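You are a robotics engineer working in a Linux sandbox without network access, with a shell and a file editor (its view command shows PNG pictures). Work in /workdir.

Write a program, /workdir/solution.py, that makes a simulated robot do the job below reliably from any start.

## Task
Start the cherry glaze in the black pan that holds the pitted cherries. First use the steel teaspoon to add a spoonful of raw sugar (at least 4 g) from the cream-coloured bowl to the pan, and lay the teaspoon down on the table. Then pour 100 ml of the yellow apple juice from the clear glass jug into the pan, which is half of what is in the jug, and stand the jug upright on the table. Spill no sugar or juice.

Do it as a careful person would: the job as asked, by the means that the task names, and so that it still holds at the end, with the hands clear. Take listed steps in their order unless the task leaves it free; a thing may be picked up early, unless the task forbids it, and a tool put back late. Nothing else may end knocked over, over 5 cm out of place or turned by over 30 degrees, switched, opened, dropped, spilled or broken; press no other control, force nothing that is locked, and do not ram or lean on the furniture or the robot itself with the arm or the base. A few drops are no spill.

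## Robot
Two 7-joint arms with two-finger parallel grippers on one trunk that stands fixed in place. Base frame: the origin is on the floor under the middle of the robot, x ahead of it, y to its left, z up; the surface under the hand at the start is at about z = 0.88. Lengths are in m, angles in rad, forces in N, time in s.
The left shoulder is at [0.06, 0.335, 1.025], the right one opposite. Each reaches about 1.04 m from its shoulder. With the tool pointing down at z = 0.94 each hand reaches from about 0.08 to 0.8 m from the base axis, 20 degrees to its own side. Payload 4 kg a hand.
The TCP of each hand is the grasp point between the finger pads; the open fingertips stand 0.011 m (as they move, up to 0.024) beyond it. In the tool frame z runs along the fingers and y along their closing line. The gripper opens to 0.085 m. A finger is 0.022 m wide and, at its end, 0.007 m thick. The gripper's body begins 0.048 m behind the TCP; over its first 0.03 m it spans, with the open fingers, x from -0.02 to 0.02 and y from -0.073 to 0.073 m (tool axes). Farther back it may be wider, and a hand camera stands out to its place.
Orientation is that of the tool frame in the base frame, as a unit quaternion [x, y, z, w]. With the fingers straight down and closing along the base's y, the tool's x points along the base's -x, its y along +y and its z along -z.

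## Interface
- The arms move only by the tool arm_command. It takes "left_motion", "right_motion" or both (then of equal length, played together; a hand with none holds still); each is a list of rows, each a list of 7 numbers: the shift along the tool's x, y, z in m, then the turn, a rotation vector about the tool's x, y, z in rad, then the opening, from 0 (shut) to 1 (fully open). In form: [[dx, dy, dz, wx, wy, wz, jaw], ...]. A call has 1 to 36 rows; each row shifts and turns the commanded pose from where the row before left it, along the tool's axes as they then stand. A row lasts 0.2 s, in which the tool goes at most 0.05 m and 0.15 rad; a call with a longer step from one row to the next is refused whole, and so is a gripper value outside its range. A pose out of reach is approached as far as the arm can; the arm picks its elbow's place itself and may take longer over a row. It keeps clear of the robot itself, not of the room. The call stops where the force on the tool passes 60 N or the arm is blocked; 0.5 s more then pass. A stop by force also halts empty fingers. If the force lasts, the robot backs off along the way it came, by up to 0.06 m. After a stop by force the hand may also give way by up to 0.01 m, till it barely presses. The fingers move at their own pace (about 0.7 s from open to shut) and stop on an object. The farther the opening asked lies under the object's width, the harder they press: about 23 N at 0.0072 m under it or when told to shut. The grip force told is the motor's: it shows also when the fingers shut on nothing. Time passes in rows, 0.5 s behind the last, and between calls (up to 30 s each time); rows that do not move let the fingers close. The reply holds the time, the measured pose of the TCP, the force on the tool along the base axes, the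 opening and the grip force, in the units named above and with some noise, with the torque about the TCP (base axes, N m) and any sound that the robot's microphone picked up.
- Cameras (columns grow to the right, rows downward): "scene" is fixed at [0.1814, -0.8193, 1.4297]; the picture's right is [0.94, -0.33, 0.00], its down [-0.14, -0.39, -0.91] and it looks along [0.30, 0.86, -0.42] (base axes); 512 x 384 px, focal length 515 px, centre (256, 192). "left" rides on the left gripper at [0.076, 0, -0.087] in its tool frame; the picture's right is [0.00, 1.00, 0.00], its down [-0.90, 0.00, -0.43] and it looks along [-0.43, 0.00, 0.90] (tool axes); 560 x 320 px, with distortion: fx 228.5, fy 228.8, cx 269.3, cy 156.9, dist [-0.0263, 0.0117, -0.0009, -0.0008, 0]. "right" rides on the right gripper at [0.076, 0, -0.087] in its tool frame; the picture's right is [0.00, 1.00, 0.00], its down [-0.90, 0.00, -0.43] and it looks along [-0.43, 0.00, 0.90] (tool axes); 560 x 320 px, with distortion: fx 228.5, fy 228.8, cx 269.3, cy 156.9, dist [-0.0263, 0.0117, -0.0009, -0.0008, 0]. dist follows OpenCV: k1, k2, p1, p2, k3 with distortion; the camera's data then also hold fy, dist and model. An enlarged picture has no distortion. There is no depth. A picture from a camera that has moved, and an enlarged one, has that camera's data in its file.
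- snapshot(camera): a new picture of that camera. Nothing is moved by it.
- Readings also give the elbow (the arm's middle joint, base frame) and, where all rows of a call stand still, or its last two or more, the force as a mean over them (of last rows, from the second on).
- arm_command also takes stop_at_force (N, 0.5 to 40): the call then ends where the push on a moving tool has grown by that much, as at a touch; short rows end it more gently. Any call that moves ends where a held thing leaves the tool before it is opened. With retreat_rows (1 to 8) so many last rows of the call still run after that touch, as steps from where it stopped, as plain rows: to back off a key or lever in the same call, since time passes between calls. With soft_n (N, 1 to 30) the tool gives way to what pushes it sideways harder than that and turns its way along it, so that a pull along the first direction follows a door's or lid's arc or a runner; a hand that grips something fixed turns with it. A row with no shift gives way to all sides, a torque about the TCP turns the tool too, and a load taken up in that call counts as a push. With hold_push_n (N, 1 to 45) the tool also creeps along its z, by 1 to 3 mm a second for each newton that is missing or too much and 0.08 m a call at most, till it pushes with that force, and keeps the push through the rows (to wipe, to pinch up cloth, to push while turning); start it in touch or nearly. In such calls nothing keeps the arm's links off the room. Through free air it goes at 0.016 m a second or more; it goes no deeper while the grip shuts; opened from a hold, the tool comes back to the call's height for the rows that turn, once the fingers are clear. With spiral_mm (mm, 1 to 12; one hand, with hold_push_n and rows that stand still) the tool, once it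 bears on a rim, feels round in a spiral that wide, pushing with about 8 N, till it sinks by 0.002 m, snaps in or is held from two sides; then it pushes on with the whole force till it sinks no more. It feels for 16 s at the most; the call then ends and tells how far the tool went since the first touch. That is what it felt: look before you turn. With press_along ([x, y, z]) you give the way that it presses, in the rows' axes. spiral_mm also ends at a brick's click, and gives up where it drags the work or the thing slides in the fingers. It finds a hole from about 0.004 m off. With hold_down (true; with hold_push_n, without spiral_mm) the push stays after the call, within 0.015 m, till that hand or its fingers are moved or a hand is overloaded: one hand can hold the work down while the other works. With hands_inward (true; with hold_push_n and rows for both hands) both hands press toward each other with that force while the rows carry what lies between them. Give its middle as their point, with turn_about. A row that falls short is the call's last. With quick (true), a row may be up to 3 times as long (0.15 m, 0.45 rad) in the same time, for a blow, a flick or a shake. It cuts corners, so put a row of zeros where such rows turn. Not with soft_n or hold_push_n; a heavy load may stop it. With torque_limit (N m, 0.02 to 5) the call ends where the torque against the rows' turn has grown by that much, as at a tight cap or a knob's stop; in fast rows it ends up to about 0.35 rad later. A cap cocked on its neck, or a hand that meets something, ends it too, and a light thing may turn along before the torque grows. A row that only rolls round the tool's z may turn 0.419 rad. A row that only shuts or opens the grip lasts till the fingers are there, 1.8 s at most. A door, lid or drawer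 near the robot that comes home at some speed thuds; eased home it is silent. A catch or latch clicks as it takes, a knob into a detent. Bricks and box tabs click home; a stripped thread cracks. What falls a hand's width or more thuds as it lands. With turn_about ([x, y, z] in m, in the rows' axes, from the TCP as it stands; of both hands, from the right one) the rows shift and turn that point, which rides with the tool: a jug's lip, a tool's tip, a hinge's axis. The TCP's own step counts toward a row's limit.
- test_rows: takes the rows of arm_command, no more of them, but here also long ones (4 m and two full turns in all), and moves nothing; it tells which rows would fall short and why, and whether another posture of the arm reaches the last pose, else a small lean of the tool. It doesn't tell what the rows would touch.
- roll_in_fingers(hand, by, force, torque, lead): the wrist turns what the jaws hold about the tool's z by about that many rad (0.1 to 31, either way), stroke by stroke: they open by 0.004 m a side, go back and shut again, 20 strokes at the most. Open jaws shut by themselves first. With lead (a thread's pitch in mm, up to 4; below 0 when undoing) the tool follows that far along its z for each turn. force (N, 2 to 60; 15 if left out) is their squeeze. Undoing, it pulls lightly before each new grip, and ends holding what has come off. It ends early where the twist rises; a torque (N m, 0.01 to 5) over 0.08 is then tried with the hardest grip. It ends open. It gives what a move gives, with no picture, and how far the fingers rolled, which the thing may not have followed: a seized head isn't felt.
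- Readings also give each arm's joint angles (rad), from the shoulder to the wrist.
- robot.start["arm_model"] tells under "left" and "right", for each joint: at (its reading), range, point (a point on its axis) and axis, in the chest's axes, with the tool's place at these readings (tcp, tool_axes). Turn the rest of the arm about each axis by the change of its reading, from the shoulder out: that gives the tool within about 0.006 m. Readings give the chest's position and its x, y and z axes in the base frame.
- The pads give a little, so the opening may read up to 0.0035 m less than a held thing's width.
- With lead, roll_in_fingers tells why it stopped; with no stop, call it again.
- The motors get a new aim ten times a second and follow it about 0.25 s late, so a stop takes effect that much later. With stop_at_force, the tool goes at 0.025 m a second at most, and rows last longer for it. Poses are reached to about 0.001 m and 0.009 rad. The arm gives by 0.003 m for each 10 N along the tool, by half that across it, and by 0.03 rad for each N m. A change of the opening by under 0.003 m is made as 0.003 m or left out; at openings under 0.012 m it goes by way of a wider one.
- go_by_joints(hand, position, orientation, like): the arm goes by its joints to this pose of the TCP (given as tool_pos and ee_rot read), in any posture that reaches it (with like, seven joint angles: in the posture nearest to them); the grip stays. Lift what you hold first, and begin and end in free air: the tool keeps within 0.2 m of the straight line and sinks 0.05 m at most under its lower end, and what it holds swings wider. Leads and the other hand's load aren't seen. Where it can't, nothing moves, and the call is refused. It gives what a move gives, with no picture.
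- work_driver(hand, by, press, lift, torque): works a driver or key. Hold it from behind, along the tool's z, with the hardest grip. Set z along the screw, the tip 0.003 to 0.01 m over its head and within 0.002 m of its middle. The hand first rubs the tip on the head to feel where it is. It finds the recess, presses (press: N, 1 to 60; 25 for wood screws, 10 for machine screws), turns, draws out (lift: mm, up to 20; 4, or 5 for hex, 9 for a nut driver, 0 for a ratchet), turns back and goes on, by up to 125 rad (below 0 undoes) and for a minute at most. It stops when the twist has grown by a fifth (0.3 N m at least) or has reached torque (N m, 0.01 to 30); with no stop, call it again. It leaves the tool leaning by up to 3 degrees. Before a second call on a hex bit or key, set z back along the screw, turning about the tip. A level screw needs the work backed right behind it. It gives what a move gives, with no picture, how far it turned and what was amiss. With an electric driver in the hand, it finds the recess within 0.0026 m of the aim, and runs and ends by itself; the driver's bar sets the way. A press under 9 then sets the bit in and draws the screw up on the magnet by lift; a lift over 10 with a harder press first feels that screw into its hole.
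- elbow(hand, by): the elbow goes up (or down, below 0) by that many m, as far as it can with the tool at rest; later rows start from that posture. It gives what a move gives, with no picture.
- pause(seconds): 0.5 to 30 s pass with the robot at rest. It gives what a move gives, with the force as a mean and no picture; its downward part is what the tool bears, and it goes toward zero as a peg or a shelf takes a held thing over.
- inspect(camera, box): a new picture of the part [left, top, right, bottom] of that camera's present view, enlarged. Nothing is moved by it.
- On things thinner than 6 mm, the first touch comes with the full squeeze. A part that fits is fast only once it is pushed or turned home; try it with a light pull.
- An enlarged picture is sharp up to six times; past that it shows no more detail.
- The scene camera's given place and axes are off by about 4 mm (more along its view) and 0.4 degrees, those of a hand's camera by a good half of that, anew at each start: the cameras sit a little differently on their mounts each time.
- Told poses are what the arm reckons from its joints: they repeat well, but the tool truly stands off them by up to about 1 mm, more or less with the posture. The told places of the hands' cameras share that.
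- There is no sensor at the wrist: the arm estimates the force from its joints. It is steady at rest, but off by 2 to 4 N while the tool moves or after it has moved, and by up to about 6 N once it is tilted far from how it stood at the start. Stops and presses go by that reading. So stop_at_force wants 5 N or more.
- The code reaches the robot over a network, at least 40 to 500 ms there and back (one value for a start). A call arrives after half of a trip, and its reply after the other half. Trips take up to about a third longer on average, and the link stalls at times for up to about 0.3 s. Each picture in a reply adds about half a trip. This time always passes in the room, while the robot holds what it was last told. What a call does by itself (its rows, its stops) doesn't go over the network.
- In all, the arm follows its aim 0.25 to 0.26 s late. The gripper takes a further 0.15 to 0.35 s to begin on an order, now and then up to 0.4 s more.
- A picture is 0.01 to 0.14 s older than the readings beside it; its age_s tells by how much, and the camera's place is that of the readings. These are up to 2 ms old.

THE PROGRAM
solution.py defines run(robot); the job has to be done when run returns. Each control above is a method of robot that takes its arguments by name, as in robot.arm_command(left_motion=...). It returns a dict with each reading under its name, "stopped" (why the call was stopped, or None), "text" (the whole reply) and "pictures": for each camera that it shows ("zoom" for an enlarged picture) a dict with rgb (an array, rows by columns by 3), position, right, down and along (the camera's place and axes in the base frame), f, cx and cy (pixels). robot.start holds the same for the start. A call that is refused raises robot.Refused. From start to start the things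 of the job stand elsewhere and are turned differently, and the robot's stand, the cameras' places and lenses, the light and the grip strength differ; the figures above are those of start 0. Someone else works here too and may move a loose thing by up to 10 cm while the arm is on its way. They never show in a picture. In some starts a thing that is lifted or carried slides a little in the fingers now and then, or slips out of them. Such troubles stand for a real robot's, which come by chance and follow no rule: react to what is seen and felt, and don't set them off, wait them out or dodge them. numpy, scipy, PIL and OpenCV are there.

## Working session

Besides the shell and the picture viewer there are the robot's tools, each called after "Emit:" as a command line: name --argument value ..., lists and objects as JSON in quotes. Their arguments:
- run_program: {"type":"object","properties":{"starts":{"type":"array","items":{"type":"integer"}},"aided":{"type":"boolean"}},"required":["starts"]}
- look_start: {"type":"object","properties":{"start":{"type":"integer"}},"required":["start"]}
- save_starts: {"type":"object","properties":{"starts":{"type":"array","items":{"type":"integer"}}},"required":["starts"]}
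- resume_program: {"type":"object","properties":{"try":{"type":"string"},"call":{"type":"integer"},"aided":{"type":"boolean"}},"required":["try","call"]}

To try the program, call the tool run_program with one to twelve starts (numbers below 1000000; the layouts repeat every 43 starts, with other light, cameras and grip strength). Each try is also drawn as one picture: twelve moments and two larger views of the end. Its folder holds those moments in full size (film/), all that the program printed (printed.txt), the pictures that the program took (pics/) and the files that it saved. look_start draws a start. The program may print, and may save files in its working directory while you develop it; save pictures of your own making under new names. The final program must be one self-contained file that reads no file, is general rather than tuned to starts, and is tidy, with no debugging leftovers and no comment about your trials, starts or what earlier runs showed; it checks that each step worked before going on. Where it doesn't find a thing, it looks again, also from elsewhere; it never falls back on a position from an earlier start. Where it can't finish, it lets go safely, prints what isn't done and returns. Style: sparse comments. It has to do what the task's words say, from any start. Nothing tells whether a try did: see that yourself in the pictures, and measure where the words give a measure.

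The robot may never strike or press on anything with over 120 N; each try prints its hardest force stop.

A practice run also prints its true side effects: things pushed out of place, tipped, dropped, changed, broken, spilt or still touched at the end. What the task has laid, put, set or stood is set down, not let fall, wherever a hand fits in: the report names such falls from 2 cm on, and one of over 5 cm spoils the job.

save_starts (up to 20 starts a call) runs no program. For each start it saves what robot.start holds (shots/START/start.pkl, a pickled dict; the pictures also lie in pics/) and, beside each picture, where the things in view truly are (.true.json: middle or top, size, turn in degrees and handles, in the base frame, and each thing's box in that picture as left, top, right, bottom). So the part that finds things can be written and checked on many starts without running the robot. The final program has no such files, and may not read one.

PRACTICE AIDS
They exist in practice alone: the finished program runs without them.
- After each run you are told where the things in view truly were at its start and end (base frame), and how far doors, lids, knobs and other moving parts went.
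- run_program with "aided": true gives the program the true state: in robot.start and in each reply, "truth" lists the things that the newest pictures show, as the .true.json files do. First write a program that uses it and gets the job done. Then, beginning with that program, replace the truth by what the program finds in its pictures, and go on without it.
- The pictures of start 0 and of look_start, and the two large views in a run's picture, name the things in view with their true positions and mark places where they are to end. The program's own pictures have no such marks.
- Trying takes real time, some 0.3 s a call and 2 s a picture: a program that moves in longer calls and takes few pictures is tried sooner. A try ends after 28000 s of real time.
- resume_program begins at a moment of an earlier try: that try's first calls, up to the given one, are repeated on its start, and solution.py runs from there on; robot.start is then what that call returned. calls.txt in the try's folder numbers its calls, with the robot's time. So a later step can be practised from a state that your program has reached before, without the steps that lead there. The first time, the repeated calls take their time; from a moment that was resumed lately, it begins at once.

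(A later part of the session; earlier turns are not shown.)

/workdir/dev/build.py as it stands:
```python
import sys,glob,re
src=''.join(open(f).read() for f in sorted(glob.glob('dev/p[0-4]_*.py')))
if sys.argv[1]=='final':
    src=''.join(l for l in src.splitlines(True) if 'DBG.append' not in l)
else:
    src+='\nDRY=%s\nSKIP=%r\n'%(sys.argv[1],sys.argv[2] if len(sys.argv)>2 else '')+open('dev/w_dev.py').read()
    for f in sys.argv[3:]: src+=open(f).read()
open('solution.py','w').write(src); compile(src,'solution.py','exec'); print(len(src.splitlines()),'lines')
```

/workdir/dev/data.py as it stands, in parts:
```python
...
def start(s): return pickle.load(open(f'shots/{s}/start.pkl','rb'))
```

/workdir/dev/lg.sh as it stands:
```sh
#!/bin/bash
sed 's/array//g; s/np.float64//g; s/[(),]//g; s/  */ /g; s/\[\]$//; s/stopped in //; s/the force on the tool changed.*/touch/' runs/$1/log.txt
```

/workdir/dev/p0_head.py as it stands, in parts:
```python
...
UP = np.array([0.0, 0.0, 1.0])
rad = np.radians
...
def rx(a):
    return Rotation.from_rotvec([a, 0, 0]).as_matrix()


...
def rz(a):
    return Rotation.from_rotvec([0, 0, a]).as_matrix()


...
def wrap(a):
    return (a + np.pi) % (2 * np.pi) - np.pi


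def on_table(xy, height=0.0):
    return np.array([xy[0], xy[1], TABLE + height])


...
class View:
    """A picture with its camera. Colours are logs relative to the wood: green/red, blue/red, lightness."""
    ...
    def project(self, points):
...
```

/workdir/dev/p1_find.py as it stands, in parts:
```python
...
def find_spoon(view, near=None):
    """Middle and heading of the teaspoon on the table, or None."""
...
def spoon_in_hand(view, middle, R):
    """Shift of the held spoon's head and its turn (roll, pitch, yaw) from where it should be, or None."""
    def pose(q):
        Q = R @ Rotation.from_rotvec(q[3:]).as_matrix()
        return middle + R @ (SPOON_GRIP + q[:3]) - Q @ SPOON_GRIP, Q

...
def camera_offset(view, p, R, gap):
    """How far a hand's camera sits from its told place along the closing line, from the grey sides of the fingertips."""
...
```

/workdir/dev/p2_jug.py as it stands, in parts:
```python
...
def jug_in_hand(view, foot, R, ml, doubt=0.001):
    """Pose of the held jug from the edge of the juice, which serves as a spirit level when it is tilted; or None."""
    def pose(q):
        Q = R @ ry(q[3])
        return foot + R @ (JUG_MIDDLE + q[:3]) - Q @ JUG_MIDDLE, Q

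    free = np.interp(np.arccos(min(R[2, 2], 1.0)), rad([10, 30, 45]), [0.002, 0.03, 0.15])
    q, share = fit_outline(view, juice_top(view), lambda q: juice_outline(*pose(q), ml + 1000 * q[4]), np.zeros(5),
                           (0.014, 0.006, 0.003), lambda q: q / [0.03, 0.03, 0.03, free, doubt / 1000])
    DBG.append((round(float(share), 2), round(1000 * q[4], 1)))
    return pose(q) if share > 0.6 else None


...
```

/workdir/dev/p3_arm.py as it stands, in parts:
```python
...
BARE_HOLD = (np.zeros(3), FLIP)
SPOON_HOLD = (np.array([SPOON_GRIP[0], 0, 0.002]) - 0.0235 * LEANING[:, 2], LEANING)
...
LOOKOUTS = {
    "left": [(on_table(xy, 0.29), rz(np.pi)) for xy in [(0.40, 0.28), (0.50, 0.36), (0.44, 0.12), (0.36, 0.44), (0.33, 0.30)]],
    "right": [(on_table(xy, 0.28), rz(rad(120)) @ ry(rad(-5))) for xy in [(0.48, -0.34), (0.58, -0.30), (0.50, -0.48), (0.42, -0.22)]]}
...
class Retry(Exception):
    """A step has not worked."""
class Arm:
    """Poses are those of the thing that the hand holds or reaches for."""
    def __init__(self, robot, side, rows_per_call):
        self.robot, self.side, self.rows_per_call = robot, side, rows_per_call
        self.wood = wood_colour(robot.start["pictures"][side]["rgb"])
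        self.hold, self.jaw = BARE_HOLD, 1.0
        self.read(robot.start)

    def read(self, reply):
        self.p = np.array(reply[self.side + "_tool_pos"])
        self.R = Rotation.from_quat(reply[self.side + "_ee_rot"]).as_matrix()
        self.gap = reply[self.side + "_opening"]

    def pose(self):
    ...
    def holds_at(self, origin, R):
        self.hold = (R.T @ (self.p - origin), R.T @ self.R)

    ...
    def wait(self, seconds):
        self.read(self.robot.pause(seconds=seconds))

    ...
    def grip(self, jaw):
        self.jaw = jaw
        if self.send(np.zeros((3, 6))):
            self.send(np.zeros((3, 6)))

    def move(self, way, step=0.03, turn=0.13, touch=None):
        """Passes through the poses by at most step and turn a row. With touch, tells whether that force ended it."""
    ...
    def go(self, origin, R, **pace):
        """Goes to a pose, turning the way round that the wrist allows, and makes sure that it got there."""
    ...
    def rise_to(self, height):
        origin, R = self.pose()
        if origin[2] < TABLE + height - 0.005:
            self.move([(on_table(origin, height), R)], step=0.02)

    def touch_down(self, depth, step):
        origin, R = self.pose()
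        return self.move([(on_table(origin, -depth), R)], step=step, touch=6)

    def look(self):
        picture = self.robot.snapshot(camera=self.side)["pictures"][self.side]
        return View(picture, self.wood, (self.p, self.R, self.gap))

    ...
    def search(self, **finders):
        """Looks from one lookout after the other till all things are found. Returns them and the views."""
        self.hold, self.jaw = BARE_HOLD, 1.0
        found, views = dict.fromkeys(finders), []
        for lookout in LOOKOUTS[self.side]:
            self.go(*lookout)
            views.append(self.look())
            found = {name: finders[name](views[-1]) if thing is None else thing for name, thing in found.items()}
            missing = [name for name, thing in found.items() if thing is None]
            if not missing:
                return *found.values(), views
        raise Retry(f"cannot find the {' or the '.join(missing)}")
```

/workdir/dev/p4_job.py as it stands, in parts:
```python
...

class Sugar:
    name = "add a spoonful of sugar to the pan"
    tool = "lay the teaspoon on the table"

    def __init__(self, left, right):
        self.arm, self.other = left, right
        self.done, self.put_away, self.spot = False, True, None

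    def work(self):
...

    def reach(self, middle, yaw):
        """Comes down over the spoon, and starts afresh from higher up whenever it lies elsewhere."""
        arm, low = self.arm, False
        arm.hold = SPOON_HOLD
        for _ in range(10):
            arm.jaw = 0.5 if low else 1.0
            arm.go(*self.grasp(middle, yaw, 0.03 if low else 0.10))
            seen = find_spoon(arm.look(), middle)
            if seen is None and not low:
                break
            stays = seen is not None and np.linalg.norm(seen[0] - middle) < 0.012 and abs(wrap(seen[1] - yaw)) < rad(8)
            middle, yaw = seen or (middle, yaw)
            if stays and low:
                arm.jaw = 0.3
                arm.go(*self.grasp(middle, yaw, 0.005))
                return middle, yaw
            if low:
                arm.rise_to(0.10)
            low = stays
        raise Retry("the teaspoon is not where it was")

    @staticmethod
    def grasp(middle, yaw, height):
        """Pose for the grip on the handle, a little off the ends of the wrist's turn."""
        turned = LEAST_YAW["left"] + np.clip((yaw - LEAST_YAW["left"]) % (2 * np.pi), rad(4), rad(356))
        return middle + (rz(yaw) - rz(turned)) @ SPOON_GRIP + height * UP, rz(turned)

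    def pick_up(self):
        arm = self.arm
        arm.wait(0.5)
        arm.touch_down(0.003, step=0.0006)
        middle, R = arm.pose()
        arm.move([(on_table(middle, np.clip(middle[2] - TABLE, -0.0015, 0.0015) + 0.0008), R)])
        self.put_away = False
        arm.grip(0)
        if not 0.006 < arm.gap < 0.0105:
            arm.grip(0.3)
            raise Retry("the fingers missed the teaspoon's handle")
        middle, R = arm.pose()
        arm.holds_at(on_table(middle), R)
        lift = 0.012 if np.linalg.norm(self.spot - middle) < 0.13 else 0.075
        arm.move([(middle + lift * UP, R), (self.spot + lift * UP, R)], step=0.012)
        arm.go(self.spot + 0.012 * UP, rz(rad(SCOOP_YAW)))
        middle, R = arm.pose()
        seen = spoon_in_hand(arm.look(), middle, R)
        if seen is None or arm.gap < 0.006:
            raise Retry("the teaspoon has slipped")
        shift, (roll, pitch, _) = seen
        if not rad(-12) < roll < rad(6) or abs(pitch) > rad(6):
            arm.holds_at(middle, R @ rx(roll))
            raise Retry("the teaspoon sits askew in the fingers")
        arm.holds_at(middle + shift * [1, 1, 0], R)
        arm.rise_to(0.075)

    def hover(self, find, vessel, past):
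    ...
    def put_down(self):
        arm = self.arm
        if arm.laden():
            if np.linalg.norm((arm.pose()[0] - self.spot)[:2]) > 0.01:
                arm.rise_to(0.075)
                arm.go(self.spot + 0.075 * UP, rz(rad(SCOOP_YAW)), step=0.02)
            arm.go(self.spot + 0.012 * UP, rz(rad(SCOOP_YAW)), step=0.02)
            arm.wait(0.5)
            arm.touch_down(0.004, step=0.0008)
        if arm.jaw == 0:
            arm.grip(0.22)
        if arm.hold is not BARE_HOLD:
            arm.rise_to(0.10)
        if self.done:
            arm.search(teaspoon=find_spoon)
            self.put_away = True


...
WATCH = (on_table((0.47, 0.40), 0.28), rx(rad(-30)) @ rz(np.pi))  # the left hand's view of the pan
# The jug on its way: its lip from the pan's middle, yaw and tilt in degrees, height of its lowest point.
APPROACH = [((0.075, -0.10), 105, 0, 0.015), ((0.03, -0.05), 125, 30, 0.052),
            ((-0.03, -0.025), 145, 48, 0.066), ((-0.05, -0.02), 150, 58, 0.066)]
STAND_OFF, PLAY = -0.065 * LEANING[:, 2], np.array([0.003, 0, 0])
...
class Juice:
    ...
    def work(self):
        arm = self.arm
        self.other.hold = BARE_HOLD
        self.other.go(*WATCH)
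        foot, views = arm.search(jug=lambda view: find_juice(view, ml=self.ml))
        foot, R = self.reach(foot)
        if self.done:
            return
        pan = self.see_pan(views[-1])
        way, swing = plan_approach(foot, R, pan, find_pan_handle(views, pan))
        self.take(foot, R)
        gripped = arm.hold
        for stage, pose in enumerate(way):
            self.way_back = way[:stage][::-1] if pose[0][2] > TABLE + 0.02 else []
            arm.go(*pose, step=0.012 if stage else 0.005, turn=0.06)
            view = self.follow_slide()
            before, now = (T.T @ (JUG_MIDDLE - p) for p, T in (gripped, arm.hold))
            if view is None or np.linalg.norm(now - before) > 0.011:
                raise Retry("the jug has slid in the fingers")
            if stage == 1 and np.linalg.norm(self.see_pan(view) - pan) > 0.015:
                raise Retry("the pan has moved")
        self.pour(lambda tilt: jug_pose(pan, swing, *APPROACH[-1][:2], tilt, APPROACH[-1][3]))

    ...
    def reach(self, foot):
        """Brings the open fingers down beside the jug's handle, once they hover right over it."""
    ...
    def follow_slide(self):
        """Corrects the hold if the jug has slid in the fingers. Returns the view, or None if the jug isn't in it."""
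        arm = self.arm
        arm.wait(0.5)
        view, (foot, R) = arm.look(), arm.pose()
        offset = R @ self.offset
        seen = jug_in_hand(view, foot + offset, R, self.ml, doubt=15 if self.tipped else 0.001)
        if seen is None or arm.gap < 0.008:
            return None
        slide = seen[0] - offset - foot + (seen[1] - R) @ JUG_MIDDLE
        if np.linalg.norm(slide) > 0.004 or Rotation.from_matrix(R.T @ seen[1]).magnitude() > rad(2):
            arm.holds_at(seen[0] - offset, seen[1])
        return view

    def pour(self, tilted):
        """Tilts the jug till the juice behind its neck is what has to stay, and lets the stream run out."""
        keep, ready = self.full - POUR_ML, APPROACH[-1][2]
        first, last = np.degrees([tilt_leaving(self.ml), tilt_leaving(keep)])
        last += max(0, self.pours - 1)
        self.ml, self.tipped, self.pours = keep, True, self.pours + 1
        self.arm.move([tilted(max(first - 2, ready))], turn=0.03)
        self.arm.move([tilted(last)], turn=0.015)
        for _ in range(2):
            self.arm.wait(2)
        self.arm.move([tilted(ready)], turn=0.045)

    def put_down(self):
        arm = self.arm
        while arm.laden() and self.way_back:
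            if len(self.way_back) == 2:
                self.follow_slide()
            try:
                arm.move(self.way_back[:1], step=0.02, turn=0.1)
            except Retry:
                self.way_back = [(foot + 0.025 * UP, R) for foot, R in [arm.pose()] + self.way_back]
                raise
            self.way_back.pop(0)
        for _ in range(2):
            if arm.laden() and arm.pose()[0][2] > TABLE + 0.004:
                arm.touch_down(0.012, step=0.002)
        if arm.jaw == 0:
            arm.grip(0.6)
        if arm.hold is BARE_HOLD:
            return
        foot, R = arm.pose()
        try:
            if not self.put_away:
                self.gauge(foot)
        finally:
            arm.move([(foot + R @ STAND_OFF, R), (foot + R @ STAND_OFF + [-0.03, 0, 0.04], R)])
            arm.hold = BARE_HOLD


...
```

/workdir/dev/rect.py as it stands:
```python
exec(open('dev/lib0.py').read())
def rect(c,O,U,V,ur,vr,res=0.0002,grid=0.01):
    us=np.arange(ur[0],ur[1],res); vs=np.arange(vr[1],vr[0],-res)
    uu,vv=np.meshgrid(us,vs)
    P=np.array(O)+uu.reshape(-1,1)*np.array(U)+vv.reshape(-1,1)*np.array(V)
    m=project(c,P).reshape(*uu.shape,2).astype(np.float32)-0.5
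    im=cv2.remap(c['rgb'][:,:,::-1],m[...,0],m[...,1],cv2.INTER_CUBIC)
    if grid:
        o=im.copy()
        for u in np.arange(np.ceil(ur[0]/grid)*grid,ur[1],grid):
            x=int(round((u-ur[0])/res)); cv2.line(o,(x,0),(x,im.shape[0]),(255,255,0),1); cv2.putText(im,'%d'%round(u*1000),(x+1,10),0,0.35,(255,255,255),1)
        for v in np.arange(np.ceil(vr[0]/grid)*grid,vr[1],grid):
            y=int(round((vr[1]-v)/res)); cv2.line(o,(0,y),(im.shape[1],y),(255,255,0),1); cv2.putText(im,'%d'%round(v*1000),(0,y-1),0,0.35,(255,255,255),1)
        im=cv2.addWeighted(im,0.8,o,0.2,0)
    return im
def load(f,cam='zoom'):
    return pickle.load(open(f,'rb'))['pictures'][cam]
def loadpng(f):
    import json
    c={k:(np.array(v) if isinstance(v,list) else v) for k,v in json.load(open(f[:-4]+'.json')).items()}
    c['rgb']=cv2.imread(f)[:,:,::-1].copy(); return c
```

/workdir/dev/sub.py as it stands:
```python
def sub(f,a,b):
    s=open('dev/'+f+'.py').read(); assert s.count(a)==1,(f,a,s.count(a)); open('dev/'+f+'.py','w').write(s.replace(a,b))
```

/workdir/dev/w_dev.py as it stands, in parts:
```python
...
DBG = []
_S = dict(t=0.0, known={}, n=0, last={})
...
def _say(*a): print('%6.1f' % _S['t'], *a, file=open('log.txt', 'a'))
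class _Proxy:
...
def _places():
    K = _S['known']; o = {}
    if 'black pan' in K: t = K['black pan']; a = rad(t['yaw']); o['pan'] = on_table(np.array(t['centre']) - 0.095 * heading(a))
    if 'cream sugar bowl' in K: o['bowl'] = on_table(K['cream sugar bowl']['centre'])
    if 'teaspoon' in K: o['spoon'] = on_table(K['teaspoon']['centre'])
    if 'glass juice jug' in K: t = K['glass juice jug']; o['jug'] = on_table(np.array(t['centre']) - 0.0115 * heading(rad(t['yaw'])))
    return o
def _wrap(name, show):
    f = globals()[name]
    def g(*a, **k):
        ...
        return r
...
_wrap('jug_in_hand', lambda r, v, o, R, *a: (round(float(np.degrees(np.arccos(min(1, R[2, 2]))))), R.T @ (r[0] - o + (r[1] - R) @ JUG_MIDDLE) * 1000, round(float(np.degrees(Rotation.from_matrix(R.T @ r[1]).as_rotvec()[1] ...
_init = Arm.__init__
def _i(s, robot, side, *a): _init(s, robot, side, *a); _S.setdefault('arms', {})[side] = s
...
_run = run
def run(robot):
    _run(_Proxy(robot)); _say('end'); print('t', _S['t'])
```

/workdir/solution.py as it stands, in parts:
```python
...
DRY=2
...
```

```bash
cd /workdir && python3 - <<'E'
exec(open('dev/sub.py').read())
sub('p2_jug','''    free = np.interp(np.arccos(min(R[2, 2], 1.0)), rad([10, 30, 45]), [0.002, 0.03, 0.15])
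''','''    tilt = np.degrees(np.arccos(min(R[2, 2], 1.0)))
    free = np.interp(tilt, [10, 30, 45], [0.002, 0.03, 0.15])
''')
sub('p2_jug','''    DBG.append((round(float(share), 2), round(1000 * q[4], 1)))
''','''    q[3] += rad(np.interp(tilt, [30, 48], [0, 0.65]))  # the jug's shoulder hides a little of the far edge
    DBG.append((round(float(share), 2), round(1000 * q[4], 1)))
''')
sub('p4_job','''APPROACH = [((0.075, -0.10), 105, 0, 0.015), ((0.03, -0.05), 125, 30, 0.052),
            ((-0.03, -0.025), 145, 48, 0.066), ((-0.05, -0.02), 150, 58, 0.066)]''',
'''APPROACH = [((0.075, -0.10), 105, 0, 0.015), ((0.03, -0.05), 125, 30, 0.052),
            ((-0.03, -0.025), 145, 46, 0.066), ((-0.045, -0.02), 150, 48, 0.066)]''')
sub('p4_job','''        if np.linalg.norm(slide) > 0.004 or Rotation.from_matrix(R.T @ seen[1]).magnitude() > rad(2):''',
'''        if np.linalg.norm(slide) > 0.004 or Rotation.from_matrix(R.T @ seen[1]).magnitude() > rad(0.8):''')
sub('p4_job','''        self.arm.move([tilted(max(first - 2, ready))], turn=0.03)''','''        self.arm.move([tilted(max(first - 2, ready))], turn=0.035)''')
# arm
sub('p3_arm','''        self.read(robot.start)

''','''        self.read(robot.start)
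        self.home = self.joints

''')
sub('p3_arm','''        self.gap = reply[self.side + "_opening"]
''','''        self.gap, self.joints = reply[self.side + "_opening"], list(reply[self.side + "_joint angles"])
''')
sub('p3_arm','''    def touch_down(self, depth, step):
        origin, R = self.pose()
        return self.move([(on_table(origin, -depth), R)], step=step, touch=6)
''','''    def unwind(self):
        """A wide turn near the shoulder can wind that up. This brings the arm back to its first posture."""
        if abs(self.joints[0]) < 2.0:
            return
        self.rise_to(0.24)
        try:
            self.read(self.robot.go_by_joints(hand=self.side, position=self.p.tolist(), like=self.home[:6] + self.joints[6:],
                                              orientation=Rotation.from_matrix(self.R).as_quat().tolist()))
        except self.robot.Refused as refusal:
            print(f"The {self.side} arm keeps its posture: {refusal}")

    def touch_down(self, depth, step):
        origin, R = self.pose()
        return self.move([(on_table(origin, -depth), R)], step=step, touch=6)
''')
sub('p3_arm','''        found, views = dict.fromkeys(finders), []
        for lookout in LOOKOUTS[self.side]:
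            self.go(*lookout)
''','''        found, views = dict.fromkeys(finders), []
        for lookout in LOOKOUTS[self.side]:
            self.unwind()
            self.go(*lookout)
''')
sub('p4_job','''        self.other.hold = BARE_HOLD
        self.other.go(*WATCH)
        foot,''','''        self.other.hold = BARE_HOLD
        self.other.unwind()
        self.other.go(*WATCH)
        foot,''')
# spoon
s=open('dev/p4_job.py').read()
a=s.index('    def reach(self, middle, yaw):'); b=s.index('    @staticmethod\n    def grasp')
s=s[:a]+'''    def reach(self, middle, yaw):
        """Comes down over the spoon, and starts afresh from higher up whenever it lies elsewhere."""
        arm, low, presses = self.arm, False, 0
        arm.hold = SPOON_HOLD
        for _ in range(12):
            arm.jaw = 0.5 if low else 1.0
            arm.go(*self.grasp(middle, yaw, 0.03 if low else 0.10))
            view = arm.look()
            if low:
                view.eye += camera_offset(view, arm.p, arm.R, arm.gap)
            seen = find_spoon(view, middle)
            if seen is None and not low:
                break
            stays = seen is not None and np.linalg.norm(seen[0] - middle) < 0.012 and abs(wrap(seen[1] - yaw)) < rad(8)
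            middle, yaw = seen or (middle, yaw)
            if not (stays and low):
                arm.rise_to(0.10)
                low = stays
            elif presses < 2 and not lies_flat(spoon_in_hand(view, middle, rz(yaw))):
                self.flatten(middle, yaw)
                presses += 1
            else:
                arm.jaw = 0.3
                arm.go(*self.grasp(middle, yaw, 0.005))
                return middle, yaw
        raise Retry("the teaspoon is not where it was")

    def flatten(self, middle, yaw):
        """A spoon that lies canted would roll over in the grip: a light touch on the handle sets it flat."""
        self.arm.grip(0)
        self.arm.go(*self.grasp(middle, yaw, 0.012))
        self.arm.wait(0.5)
        self.arm.touch_down(-0.001, step=0.0008)
        self.arm.rise_to(0.03)

'''+s[b:]
open('dev/p4_job.py','w').write(s)
sub('p4_job','''        if seen is None or arm.gap < 0.006:
            raise Retry("the teaspoon has slipped")
        shift, (roll, pitch, _) = seen
        if not rad(-12) < roll < rad(6) or abs(pitch) > rad(6):
            arm.holds_at(middle, R @ rx(roll))
            raise Retry("the teaspoon sits askew in the fingers")
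        arm.holds_at(middle + shift * [1, 1, 0], R)
        arm.rise_to(0.075)
''','''        if arm.gap < 0.006 or not lies_flat(seen):
            raise Retry("the teaspoon has slipped in the fingers")
        arm.holds_at(middle + seen[0] * [1, 1, 0], R)
        arm.unwind()
        arm.rise_to(0.075)
''')
sub('p4_job','''class Sugar:''','''def lies_flat(seen):
    return seen is not None and rad(-10) < seen[1][0] < rad(6) and abs(seen[1][1]) < rad(7)


class Sugar:''')
sub('p4_job','''        if self.done:
            arm.search(teaspoon=find_spoon)
''','''        if not self.put_away:
            arm.search(teaspoon=find_spoon)
''')
E
python3 - <<'E'
s=open('/workdir/dev/w_dev.py').read()
s=s.replace("_init = Arm.__init__","_wrap('camera_offset', lambda r, v, p, R, g: round(float(r @ R[:, 1] * 1000), 1))\n_unw = Arm.unwind\ndef _u(s):\n    j = s.joints; _unw(s)\n    if j is not s.joints: _say('unwind', np.array(j), np.array(s.joints))\nArm.unwind = _u\n_init = Arm.__init__")
open('/workdir/dev/w_dev.py','w').write(s)
E
cd /workdir; python3 dev/build.py 1 juice
```

```text
998 lines
```

Emit:
run_program --starts '[5,41,6,22]' --aided true

```text
start 5: the program ran to its end; ended at 141 s after 79 calls; force stops 0; side effects: none; picture: runs/027_start5/film.png
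truly, at the start (base frame, m): teaspoon middle [0.382, 0.305, 0.887], turned 101.0 degrees; cream sugar bowl middle [0.61, 0.25, 0.905], turned -90.0 degrees; black pan middle [0.53, -0.045, 0.933], turned -90.0 degrees; glass juice jug middle [0.63, -0.213, 0.948], turned -90.0 degrees; pitted cherry middle [0.505, 0.114, 0.895], turned 32.0 degrees; pitted cherry middle [0.487, 0.093, 0.895], turned -30.0 degrees; pitted cherry middle [0.531, 0.121, 0.895], turned -51.0 degrees; pitted cherry middle [0.477, 0.071, 0.895], turned -2.0 degrees; pitted cherry middle [0.519, 0.098, 0.895], turned -103.0 degrees; pitted cherry middle [0.505, 0.072, 0.895], turned -78.0 degrees; pitted cherry middle [0.544, 0.096, 0.895], turned 180.0 degrees; pitted cherry middle [0.563, 0.113, 0.895], turned -143.0 degrees; pitted cherry middle [0.536, 0.069, 0.896], turned -159.0 degrees; pitted cherry middle [0.583, 0.098, 0.895], turned 102.0 degrees; pitted cherry middle [0.568, 0.074, 0.895], turned 127.0 degrees; pitted cherry middle [0.577, 0.053, 0.895], turned 81.0 degrees
truly, at the end (base frame, m): teaspoon middle [0.448, 0.264, 0.887], turned -105.0 degrees; cream sugar bowl middle [0.61, 0.249, 0.905], turned -91.0 degrees; black pan middle [0.53, -0.045, 0.933], turned -90.0 degrees; glass juice jug middle [0.63, -0.213, 0.948], turned -90.0 degrees; pitted cherry middle [0.505, 0.114, 0.895], turned 32.0 degrees; pitted cherry middle [0.487, 0.093, 0.895], turned -30.0 degrees; pitted cherry middle [0.531, 0.121, 0.895], turned -51.0 degrees; pitted cherry middle [0.519, 0.098, 0.895], turned -103.0 degrees; pitted cherry middle [0.477, 0.071, 0.895], turned -2.0 degrees; pitted cherry middle [0.563, 0.113, 0.895], turned -143.0 degrees; pitted cherry middle [0.505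, 0.072, 0.895], turned -78.0 degrees; pitted cherry middle [0.544, 0.096, 0.895], turned 180.0 degrees; pitted cherry middle [0.536, 0.069, 0.896], turned -159.0 degrees; pitted cherry middle [0.583, 0.098, 0.895], turned 102.0 degrees; pitted cherry middle [0.568, 0.074, 0.895], turned 127.0 degrees; pitted cherry middle [0.593, 0.072, 0.895], turned 50.0 degrees
Trouble: the teaspoon has slipped in the fingers
Done, with 0 ml of juice poured
t 140.4

start 41: the program ran to its end; ended at 147 s after 87 calls; force stops 0; side effects: none; picture: runs/027_start41/film.png
truly, at the start (base frame, m): teaspoon middle [0.405, 0.408, 0.887], turned 148.0 degrees; cream sugar bowl middle [0.56, 0.25, 0.905], turned -90.0 degrees; black pan middle [0.48, -0.045, 0.933], turned -90.0 degrees; wooden table top [0.6, 0.1, 0.88], turned -90.0 degrees; glass juice jug middle [0.58, -0.213, 0.948], turned -90.0 degrees; pitted cherry middle [0.427, 0.071, 0.895], turned -2.0 degrees; pitted cherry middle [0.455, 0.072, 0.895], turned -78.0 degrees; pitted cherry middle [0.437, 0.093, 0.895], turned -30.0 degrees; pitted cherry middle [0.486, 0.069, 0.896], turned -159.0 degrees; pitted cherry middle [0.469, 0.098, 0.895], turned -103.0 degrees; pitted cherry middle [0.527, 0.053, 0.895], turned 81.0 degrees; pitted cherry middle [0.455, 0.114, 0.895], turned 32.0 degrees; pitted cherry middle [0.518, 0.074, 0.895], turned 127.0 degrees; pitted cherry middle [0.494, 0.096, 0.895], turned 180.0 degrees; pitted cherry middle [0.55, 0.046, 0.895], turned 153.0 degrees; pitted cherry middle [0.543, 0.072, 0.895], turned 50.0 degrees
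truly, at the end (base frame, m): teaspoon middle [0.405, 0.411, 0.887], turned -105.0 degrees; cream sugar bowl middle [0.559, 0.248, 0.905], turned -91.0 degrees; black pan middle [0.48, -0.045, 0.933], turned -90.0 degrees; wooden table top [0.6, 0.1, 0.88], turned -90.0 degrees; glass juice jug middle [0.58, -0.213, 0.948], turned -90.0 degrees; pitted cherry middle [0.455, 0.114, 0.895], turned 32.0 degrees; pitted cherry middle [0.481, 0.121, 0.895], turned -51.0 degrees; pitted cherry middle [0.437, 0.093, 0.895], turned -30.0 degrees; pitted cherry middle [0.469, 0.098, 0.895], turned -103.0 degrees; pitted cherry middle [0.513, 0.113, 0.895], turned -143.0 degrees; pitted cherry middle [0.494, 0.096, 0.895], turned 180.0 degrees; pitted cherry middle [0.427, 0.071, 0.895], turned -2.0 degrees; pitted cherry middle [0.455, 0.072, 0.895], turned -78.0 degrees; pitted cherry middle [0.533, 0.098, 0.895], turned 102.0 degrees; pitted cherry middle [0.486, 0.069, 0.896], turned -159.0 degrees; lime middle [0.75, -0.295, 0.924], turned -87.0 degrees
Trouble: the teaspoon has slipped in the fingers
Trouble: stopped in row 3 (left hand): the held thing left the tool; the commanded pose is now the measured one
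Done, with 0 ml of juice poured
t 146.6

start 6: the program ran to its end; ended at 84 s after 43 calls; force stops 0; side effects: none; picture: runs/027_start6/film.png
truly, at the start (base frame, m): teaspoon middle [0.524, 0.325, 0.887], turned 158.0 degrees; cream sugar bowl middle [0.66, 0.15, 0.905], turned -90.0 degrees; black pan middle [0.58, -0.145, 0.933], turned -90.0 degrees; wooden table top [0.7, 0.0, 0.88], turned -90.0 degrees; glass juice jug middle [0.68, -0.313, 0.948], turned -90.0 degrees; pitted cherry middle [0.527, -0.028, 0.895], turned -2.0 degrees; pitted cherry middle [0.555, -0.028, 0.895], turned -78.0 degrees; pitted cherry middle [0.537, -0.007, 0.895], turned -30.0 degrees; pitted cherry middle [0.586, -0.031, 0.896], turned -159.0 degrees; pitted cherry middle [0.569, -0.002, 0.895], turned -103.0 degrees; pitted cherry middle [0.555, 0.014, 0.895], turned 32.0 degrees; pitted cherry middle [0.627, -0.047, 0.895], turned 81.0 degrees; pitted cherry middle [0.594, -0.004, 0.895], turned 180.0 degrees; pitted cherry middle [0.618, -0.026, 0.895], turned 127.0 degrees; pitted cherry middle [0.65, -0.053, 0.895], turned 153.0 degrees; pitted cherry middle [0.581, 0.021, 0.895], turned -51.0 degrees
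truly, at the end (base frame, m): teaspoon middle [0.533, 0.328, 0.887], turned -105.0 degrees; cream sugar bowl middle [0.66, 0.15, 0.905], turned -90.0 degrees; black pan middle [0.58, -0.145, 0.933], turned -90.0 degrees; wooden table top [0.7, 0.0, 0.88], turned -90.0 degrees; glass juice jug middle [0.68, -0.313, 0.948], turned -90.0 degrees; pitted cherry middle [0.555, 0.014, 0.895], turned 32.0 degrees; pitted cherry middle [0.527, -0.028, 0.895], turned -2.0 degrees; pitted cherry middle [0.555, -0.028, 0.895], turned -78.0 degrees; pitted cherry middle [0.581, 0.021, 0.895], turned -51.0 degrees; pitted cherry middle [0.537, -0.007, 0.895], turned -30.0 degrees; pitted cherry middle [0.586, -0.031, 0.896], turned -159.0 degrees; pitted cherry middle [0.627, -0.047, 0.895], turned 81.0 degrees; pitted cherry middle [0.65, -0.053, 0.895], turned 153.0 degrees; pitted cherry middle [0.569, -0.002, 0.895], turned -103.0 degrees; pitted cherry middle [0.618, -0.026, 0.895], turned 127.0 degrees; pitted cherry middle [0.613, 0.013, 0.895], turned -143.0 degrees
Done, with 0 ml of juice poured
t 83.4

start 22: the program ran to its end; ended at 92 s after 43 calls; force stops 0; side effects: none; picture: runs/027_start22/film.png
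truly, at the start (base frame, m): teaspoon middle [0.395, 0.34, 0.887], turned 140.0 degrees; cream sugar bowl middle [0.56, 0.2, 0.905], turned -90.0 degrees; black pan middle [0.48, -0.095, 0.933], turned -90.0 degrees; wooden table top [0.6, 0.05, 0.88], turned -90.0 degrees; glass juice jug middle [0.58, -0.263, 0.948], turned -90.0 degrees; pitted cherry middle [0.427, 0.022, 0.895], turned -2.0 degrees; pitted cherry middle [0.455, 0.022, 0.895], turned -78.0 degrees; pitted cherry middle [0.437, 0.043, 0.895], turned -30.0 degrees; pitted cherry middle [0.486, 0.019, 0.896], turned -159.0 degrees; pitted cherry middle [0.469, 0.048, 0.895], turned -103.0 degrees; pitted cherry middle [0.455, 0.064, 0.895], turned 32.0 degrees; pitted cherry middle [0.494, 0.046, 0.895], turned 180.0 degrees; pitted cherry middle [0.527, 0.003, 0.895], turned 81.0 degrees; pitted cherry middle [0.518, 0.024, 0.895], turned 127.0 degrees; pitted cherry middle [0.481, 0.071, 0.895], turned -51.0 degrees; pitted cherry middle [0.55, -0.003, 0.895], turned 153.0 degrees
truly, at the end (base frame, m): teaspoon middle [0.4, 0.348, 0.887], turned -105.0 degrees; cream sugar bowl middle [0.557, 0.196, 0.905], turned -92.0 degrees; black pan middle [0.48, -0.095, 0.933], turned -90.0 degrees; wooden table top [0.6, 0.05, 0.88], turned -90.0 degrees; glass juice jug middle [0.58, -0.263, 0.948], turned -90.0 degrees; pitted cherry middle [0.455, 0.064, 0.895], turned 32.0 degrees; pitted cherry middle [0.481, 0.071, 0.895], turned -51.0 degrees; lime middle [0.75, -0.344, 0.924], turned -87.0 degrees; pitted cherry middle [0.437, 0.043, 0.895], turned -30.0 degrees; pitted cherry middle [0.469, 0.048, 0.895], turned -103.0 degrees; pitted cherry middle [0.513, 0.063, 0.895], turned -143.0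 degrees; pitted cherry middle [0.494, 0.046, 0.895], turned 180.0 degrees; pitted cherry middle [0.427, 0.022, 0.895], turned -2.0 degrees; red cherry middle [0.655, 0.343, 0.896], turned 160.0 degrees; pitted cherry middle [0.455, 0.022, 0.895], turned -78.0 degrees; red cherry middle [0.661, 0.317, 0.896], turned -149.0 degrees
Done, with 0 ml of juice poured
t 92.3
```

```bash
cd /workdir; for s in 5 41 6 22; do echo == $s; dev/lg.sh 027_start$s | grep -vE "find_bowl|find_pan|Juice|^ *[0-9.]+ -- Sugar" | cut -c1-130; done
```

```text
== 5
 4.5 #001 find_spoon [2.9 0.1] 0.3 0 [38.5 30.5] [0.96 1.0]
 15.1 #002 find_spoon [ 2.1 -1.5] 0.1 0 [38.4 30.3] [0.91 1.0]
 17.7 #003 camera_offset -2.1 [[-3.3 1. ]]
 17.7 #003 find_spoon [ 0.8 -2.8] 1.8 13 [41.4 26.5] [0.65 0.88]
 20.7 #004 find_spoon [ 2.5 -2.3] 3.0 13 [41.6 26.6] [0.8 0.88]
 22.1 #005 camera_offset -1.9 [[-3. 0.7]]
 22.1 #005 find_spoon [ 0.5 -3.2] 2.0 13 [41.3 26.5] [0.82 1.0]
 22.1 #005 spoon_in_hand [ 0.7 -0. -2.6] [-16.6 1.7 -0.7] 'true' [3.2 0.1 0. ] 13 
 24.3 grip left 0 0.0 z 30.1
 29.6 stop row 14 left hand: touch
 31.9 #006 camera_offset -1.8 [[-2.8 0.7]]
 31.9 #006 find_spoon [ 0.4 -2.6] 0.8 5 [41.5 26.5] [0.94 0.98]
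 31.9 #006 spoon_in_hand [-0. -0. 0.1] [ 2.5 -0. 0.1] 'true' [2.6 0.1 0. ] 5 
 33.4 #006 find_clear_spot [45. 26.5] [ 3.5 -0. ] 
 37.4 stop row 12 left hand: touch
 40.0 grip left 0 0.0084 z 1.3
 47.7 #007 spoon_in_hand [ -1.8 2.3 -10.9] [0.1 8.4 0.9] 'true' [-0.4 0.1 -5.4] 8 
 47.7 -- FAILED
 54.1 stop row 19 left hand: touch
 55.6 grip left 0.22 0.0188 z 0.4
 65.5 unwind [-2.6 -0.4 -2.3 1.6 -0.4 1.3 2.2] [-0.4 0.3 -0.6 1.4 -0. 1.6 1.7]
 68.5 #008 find_spoon [3.8 0.3] -0.7 5 [45.4 26.4] [0.89 0.99]
 70.5 #009 find_spoon [4.8 0.1] -0.4 5 [45.5 26.4] [0.9 1.0]
 74.4 #010 find_spoon [2.1 2.6] 1.2 5 [45.2 26.7] [0.9 0.94]
 75.8 #011 camera_offset 1.3 [[ 0.3 -2.3]]
 75.8 #011 find_spoon [0.7 2.2] 1.0 5 [45.1 26.6] [0.86 0.93]
 75.8 #011 spoon_in_hand [-0. 0. -1.8] [1.3 1.1 0.1] 'true' [ 2.3 -0.1 0. ] 5 
 77.3 #011 find_clear_spot [45. 26.5] [-0.1 -0.1] 
 81.7 stop row 14 left hand: touch
 84.3 grip left 0 0.008 z 1.3
 86.2 #012 spoon_in_hand [ 0.1 2.5 -0.6] [-0.2 0.4 1.1] 'true' [1.5 0.9 0.4] 2 
 104.3 #014 spoon_load 0.74 'true' [ 1.3 -2.8 0.8] 2 
 108.6 #016 spoon_load 0.74 'true' [ 1.4 -2.1 0.3] 3 
 124.2 #017 spoon_load 0.01 'true' [ 1.5 -2.7 -1.1] 5 
 134.0 stop row 20 left hand: touch
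 135.6 grip left 0.22 0.0188 z -0.8
 140.4 #018 find_spoon [2.4 0.3] 1.3 0 [45. 26.4] [0.88 0.99]
 140.4 -- _w
 140.4 -- <lambda>
 140.4 end
== 41
 5.2 #001 find_spoon [ 2.3 -3.9] -0.5 0 [40.7 40.4] [0.91 0.99]
 9.5 #002 find_spoon [ 1.3 -3.4] -0.1 0 [40.6 40.5] [0.9 1.0]
 11.4 #003 camera_offset 2.3 [[ 1. -3.5]]
 11.4 #003 find_spoon [ 3.9 -2.4] -0.1 0 [40.9 40.6] [0.86 0.98]
 11.4 #003 spoon_in_hand [ 1.4 -0. -3.9] [-3.7 3.5 -0.1] 'true' [4.5 0.1 0. ] 0 
 13.1 #003 find_clear_spot [41. 40.5] [ 0.1 -0.1] 
 17.5 stop row 14 left hand: touch
 20.0 grip left 0 0.0083 z 1.5
 24.6 #004 spoon_in_hand [ 2.6 -0.4 1.1] [-11.4 -1.1 -1.6] 'true' [ 4.4 -0.7 0.5] 8 
 24.6 -- FAILED
 31.2 stop row 19 left hand: touch
 32.8 grip left 0.22 0.0189 z -0.4
 37.6 #005 find_spoon [ 2.9 -1.3] 2.9 13 [41.2 39.9] [0.67 0.91]
 39.8 #006 find_spoon [ 2.9 -1.4] 2.9 13 [41.2 39.9] [0.66 0.9]
 44.0 #007 find_spoon [1.3 2.3] 1.6 13 [41. 40.2] [0.87 0.98]
 45.5 #008 camera_offset 1.1 [[ 0.3 -2. ]]
 45.5 #008 find_spoon [-0.4 2.1] 1.4 13 [40.9 40.2] [0.79 0.94]
 45.5 #008 spoon_in_hand [0. 0.4 3.4] [-16.9 -1.9 -1.2] 'true' [1.9 0.9 0. ] 13 
 47.6 grip left 0 0.0 z 29.2
 53.2 stop row 15 left hand: touch
 55.6 #009 camera_offset 1.3 [[ 0.5 -2. ]]
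 55.6 #009 find_spoon [0.4 2.1] 0.4 5 [40.7 40.3] [0.81 0.98]
 55.6 #009 spoon_in_hand [-0.2 -0. -3.3] [0.8 1.9 0. ] 'true' [2.1 0.2 0. ] 5 
 57.2 #009 find_clear_spot [40.5 40.5] [-0.2 0.2] 
 61.5 stop row 12 left hand: touch
 64.1 grip left 0 0.008 z 0.8
 65.4 stop row 3 left hand: the held thing left the tool; the commanded pose is now the 
 65.4 -- FAILED
 67.0 grip left 0.22 0.0189 z 12.5
 71.4 #010 find_spoon [ 1.9 -2.1] 2.2 5 [40.7 40.2] [0.83 0.97]
 73.5 #011 find_spoon [ 1.5 -1.9] 1.9 5 [40.6 40.2] [0.82 0.96]
 77.8 #012 find_spoon [1.4 2.3] 1.1 5 [40.6 40.6] [0.89 0.97]
 79.7 #013 camera_offset 1.4 [[ 0.7 -2. ]]
 79.7 #013 find_spoon [0.4 2.2] 0.7 5 [40.5 40.6] [0.81 0.99]
 79.7 #013 spoon_in_hand [ 0.1 -0.1 -3.1] [2.8 2.6 0. ] 'true' [2.3 0.3 0. ] 5 
 81.4 #013 find_clear_spot [40.5 40.5] [-0. -0.1] 
 85.5 stop row 12 left hand: touch
 87.9 grip left 0 0.0083 z 1.3
 89.9 #014 spoon_in_hand [ 1.8 1.2 -3. ] [1.5 2.8 0.4] 'true' [ 3.7 -0.4 0.4] 3 
 107.7 #016 spoon_load 0.75 'true' [-1.7 -1.3 2.9] 4 
 112.8 #018 spoon_load 0.76 'true' [-2.1 -1.5 0.8] 3 
 128.7 #019 spoon_load 0.03 'true' [-6.5 -1.1 -1.7] 7 
 140.1 stop row 20 left hand: touch
 141.8 grip left 0.22 0.0182 z -0.9
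 146.6 #020 find_spoon [ 1.6 -2.6] 1.9 5 [40.7 40.8] [0.78 0.96]
 146.6 -- _w
 146.6 -- <lambda>
 146.6 end
== 6
 4.9 #001 find_spoon [ 2.1 -2.3] -0.9 0 [52.6 32.3] [0.84 1.0]
 8.5 #002 find_spoon [ 1.3 -1.3] -0.4 0 [52.5 32.4] [0.86 1.0]
 11.4 #003 camera_offset 0.2 [[-1. -1.5]]
 11.4 #003 find_spoon [ 3.8 -1.8] -0.3 0 [52.8 32.3] [0.82 0.89]
 11.4 #003 spoon_in_hand [ 2.5 0.1 -7.1] [-1.5 5.5 0.1] 'true' [ 4.2 -0.2 0. ] 0 
 13.2 #003 find_clear_spot [53. 32.5] [0.2 0.2] 
 20.4 grip left 0 0.0085 z 0.4
 25.1 #004 spoon_in_hand [ 1.7 -0.7 -4.9] [ 0.9 3.8 -0.1] 'true' [4.8 0.2 0.3] 2 
 44.0 #006 spoon_load 0.68 'true' [2.9 1. 0.8] 3 
 49.3 #008 spoon_load 0.66 'true' [-0.1 0.5 -0.3] 3 
 65.4 #009 spoon_load 0.03 'true' [ 0.3 1.1 -0.8] 3 
 76.9 stop row 20 left hand: touch
 78.7 grip left 0.22 0.0184 z 0.5
 83.4 #010 find_spoon [ 1. -1.] 1.0 0 [53.4 32.7] [0.71 0.98]
 83.4 -- _w
 83.4 -- <lambda>
 83.4 end
== 22
 4.7 #001 find_spoon [0.8 0.7] 0.2 0 [39.6 34.1] [0.95 1.0]
 16.8 #002 find_spoon [1.1 1.1] -0.4 0 [39.6 34.1] [0.94 0.97]
 18.2 #003 camera_offset -1.0 [[-1.5 0.5]]
 18.2 #003 find_spoon [ 1.6 -0.8] 0.1 0 [39.7 33.9] [0.92 0.99]
 18.2 #003 spoon_in_hand [ 0.5 0.1 -2.1] [-3.9 1.1 0.1] 'true' [1.7 0.4 0. ] 0 
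 19.7 #003 find_clear_spot [40. 34.] [0.3 0.1] 
 23.9 stop row 13 left hand: touch
 26.4 grip left 0 0.0081 z 1.1
 35.2 #004 spoon_in_hand [-2.3 1.4 -6.3] [-1.7 5.4 0.3] 'true' [-0.6 0.2 -2.3] 5 
 52.9 #006 spoon_load 0.78 'true' [ 2.3 -1.3 1.2] 3 
 57.2 #008 spoon_load 0.64 'true' [-5.2 -1.3 -1.6] 7 
 73.3 #009 spoon_load 0.0 'true' [-9.7 -1.5 -2.3] 8 
 86.0 stop row 20 left hand: touch
 87.6 grip left 0.22 0.0189 z -0.2
 92.3 #010 find_spoon [2.3 2.5] 0.7 5 [40.2 35.1] [0.79 0.99]
 92.3 -- _w
 92.3 -- <lambda>
 92.3 end
```

```bash
cd /workdir && cat dev/side.py; ls dev; grep -n "side" dev/*.py | grep -v "self.side\|for side\|side \*" | head -20; cat runs/023_start*/printed.txt | head -40
```

```text
import sys
exec(open('dev/rect.py').read())
def side(c,o,Rj,show=None):
    v=o-c['position']; v[2]=0; v/=np.linalg.norm(v); U=np.cross(v,[0,0,1])
    a=np.linspace(-1.0,1.0,121); z=np.arange(0.075,-0.012,-0.0002)
    Pn=o+0.0385*(np.sin(a)[None,:,None]*U-np.cos(a)[None,:,None]*v)+z[:,None,None]*Rj[:,2]
    m=project(c,Pn.reshape(-1,3)).reshape(len(z),len(a),2).astype(np.float32)-0.5
    im=cv2.remap(c['rgb'],m[...,0],m[...,1],cv2.INTER_CUBIC)
    if show is not None:
        s=cv2.resize(im[:,:,::-1],None,fx=1.5,fy=2,interpolation=cv2.INTER_LINEAR).copy()
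        for k in range(-10,75,5):
            y=int((0.075-k/1000)/0.0001); cv2.line(s,(0,y),(14 if k%10 else 30,y),(255,0,0),1)
            if k%10==0: cv2.putText(s,str(k),(32,y+4),0,0.4,(255,0,0),1)
        show.append(s)
    p=np.median(im[:,30:91].astype(float),1)
    return z,p
if __name__=='__main__':
    S=[]
    for f in sys.argv[1:]:
        d=pickle.load(open('runs/'+f+'.pkl','rb')); o,Rj=d['jug']; side(d['zoom'],o,Rj,S); cv2.putText(S[-1],f[4:].replace('start','').replace('/l_',' '),(60,14),0,0.45,(0,0,255),1)
    cv2.imwrite('v/a.png',np.hstack(S))
build.py
data.py
e1.py
e10.py
e11.py
e12.py
e13.py
e14.py
e2.py
e3.py
e4.py
e5.py
e6.py
e7.py
e8.py
e9.py
kin.py
lg.sh
lib0.py
mk.py
mont.py
p0_head.py
p1_find.py
p2_jug.py
p3_arm.py
p4_job.py
reach2.py
rect.py
show.py
side.py
sub.py
summ.py
tile.py
top.py
tp.py
var1.txt
vol.py
w_dev.py
zz.sh
dev/e1.py:21:    look('right',jug+[0,0,0.02],ry(D(-45))@DOWN,0.30,0.09,'jug_side')
dev/e12.py:104:    def obs(n,side=True):
dev/e12.py:106:        if side: look('l_'+n,'left',o+Rj@[0,0,0.05],0.09,jug=(o,Rj))
dev/e8.py:95:    def obs(n,side=True):
dev/e8.py:97:        if side: look('l_'+n,'left',o+Rj@[0,0,0.05],0.09,jug=(o,Rj))
dev/p1_find.py:157:    inside = seen & (np.abs(v) < np.interp(u, *SPOON.T[:2]) - 0.0015)
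dev/p1_find.py:158:    return covered[inside].sum() / max(inside.sum(), 1)
dev/p1_find.py:190:    """How far a hand's camera sits from its told place along the closing line, from the grey sides of the fingertips."""
dev/p2_jug.py:5:    yaws, r, side = rad(np.arange(0, 360, 2)), np.linspace(0.048, 0.070, 23), np.linspace(-0.012, 0.012, 49)
dev/p2_jug.py:7:    spots = line[:, :, None] + side[:, None] * heading(yaws + np.pi / 2)[:, None, None]
dev/p2_jug.py:10:        values, seen = (a.reshape(spots.shape[:3]) for a in view.sample(image, spots.reshape(-1, len(side), 3)))
dev/p2_jug.py:13:    at = (side[3:] + side[:-3]) / 2
dev/p3_arm.py:25:    def __init__(self, robot, side, rows_per_call):
dev/p3_arm.py:27:        self.wood = wood_colour(robot.start["pictures"][side]["rgb"])
dev/p4_job.py:8:# The edge of the spoon's head from the pan's foot, then yaw, pitch and roll: out over the side, the rest over the tip.
dev/p4_job.py:237:        """Brings the open fingers down beside the jug's handle, once they hover right over it."""
dev/side.py:3:def side(c,o,Rj,show=None):
dev/side.py:20:        d=pickle.load(open('runs/'+f+'.pkl','rb')); o,Rj=d['jug']; side(d['zoom'],o,Rj,S); cv2.putText(S[-1],f[4:].replace('start','').replace('/l_',' '),(60,14),0,0.45,(0,0,255),1)
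dev/w_dev.py:69:def _i(s, robot, side, *a): _init(s, robot, side, *a); _S.setdefault('arms', {})[side] = s
dev/w_dev.py:72:def _g(s, jaw): _grip(s, jaw); _say('grip', s.side, jaw, s.gap, 'z %.1f' % ((s.pose()[0][2] - TABLE) * 1000))
(77, (-0.0515, 0.084))
| . . low:-4,-15,5 t30:-4,-20,7 DROP
(83, (-0.0517, 0.084))
| . . . . . . . b30:3,-4,1 b0:1,-7,1 | . . low:-6,-16,10 | . . . . . . . . .
(77, (-0.0515, 0.084))
| . . . . t48:4,-5,-1 t58:4,-5,-1 w:8,-5,-1 b30:8,-5,-1 b0:6,-9,2 | . . . t30:-1,-6,5 t48:-1,-6,4 t58:-1,-6,4 w:-1,-6,5 b30:-2,-5,5 b0:-2,-6,4 | . . . . . . . . .
(83, (-0.0517, 0.084))
| . . . . . . . . . | . . . . . . . b30:3,-5,-1 b0:0,-8,2 | . . . . . . w:6,-2,-4 b30:6,0,-4 b0:5,-3,4
(77, (-0.0515, 0.084))
| . . . . . . . . . | . . low:-3,-18,3 t30:-4,-25,2 DROP
(83, (-0.0517, 0.084))
| . . . . . . . . b0:-3,-5,5 | . . . . . t58:0,-2,2 . . b0:-4,-6,5 | . . low:-3,-4,4 t30:-2,-5,4 t48:-2,-4,4 t58:-1,-4,3 w:-2,-4,4 b30:-2,-5,4 b0:-3,-4,4
(77, (-0.0515, 0.084))
| . . low:-4,-18,4 t30:-4,-18,3 t48:-5,-18,4 t58:-4,-18,4 w:-5,-19,5 b30:-5,-18,4 b0:3,-19,2 | . . . . . . . . . | . . . t30:-1,-3,2 t48:-1,-4,2 t58:0,-3,2 w:-1,-4,2 b30:1,-12,6 b0:1,-12,5
(83, (-0.0517, 0.084))
| . . . . . . . . . | . . . t30:-1,-5,3 t48:-1,-4,3 t58:-1,-5,3 w:2,-5,0 b30:3,-4,1 b0:3,-5,1 | . . low:-2,-5,3 t30:-1,-6,3 t48:-1,-6,4 t58:-1,-6,3 w:-2,-6,4 b30:-2,-6,4 b0:-2,-6,4
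```

```bash
cd /workdir && python3 - <<'E'
s=open('dev/w_dev.py').read()
s=s.replace("""    _run(_Proxy(robot)); _say('end'); print('t', _S['t'])""","""    P = _Proxy(robot)
    def side(tag):
        P.snapshot(camera='scene')
        if 'jug' not in _places() or DRY: return
        v = View(robot.start['pictures']['scene'], [0, 0, 0]); u = v.project(_places()['jug'] + 0.04 * UP)
        c = P.inspect(camera='scene', box=[int(u[0] - 48), int(u[1] - 40), int(u[0] + 48), int(u[1] + 40)])['pictures']['zoom']
        _pk.dump(dict(zoom=c, jug=(_places()['jug'], np.eye(3))), open('side_%s.pkl' % tag, 'wb'))
    if not DRY: side('a')
    _run(P); _say('end'); print('t', _S['t'])
    if not DRY: side('b')""")
s=s.replace("if DRY:\n","_pr = Juice.pour\ndef _p(s, t): _say('pour from', round(s.ml)); _pr(s, t); _say('poured')\nJuice.pour = _p\nif DRY:\n")
open('dev/w_dev.py','w').write(s)
E
python3 dev/build.py 0 sugar
```

```text
1010 lines
```

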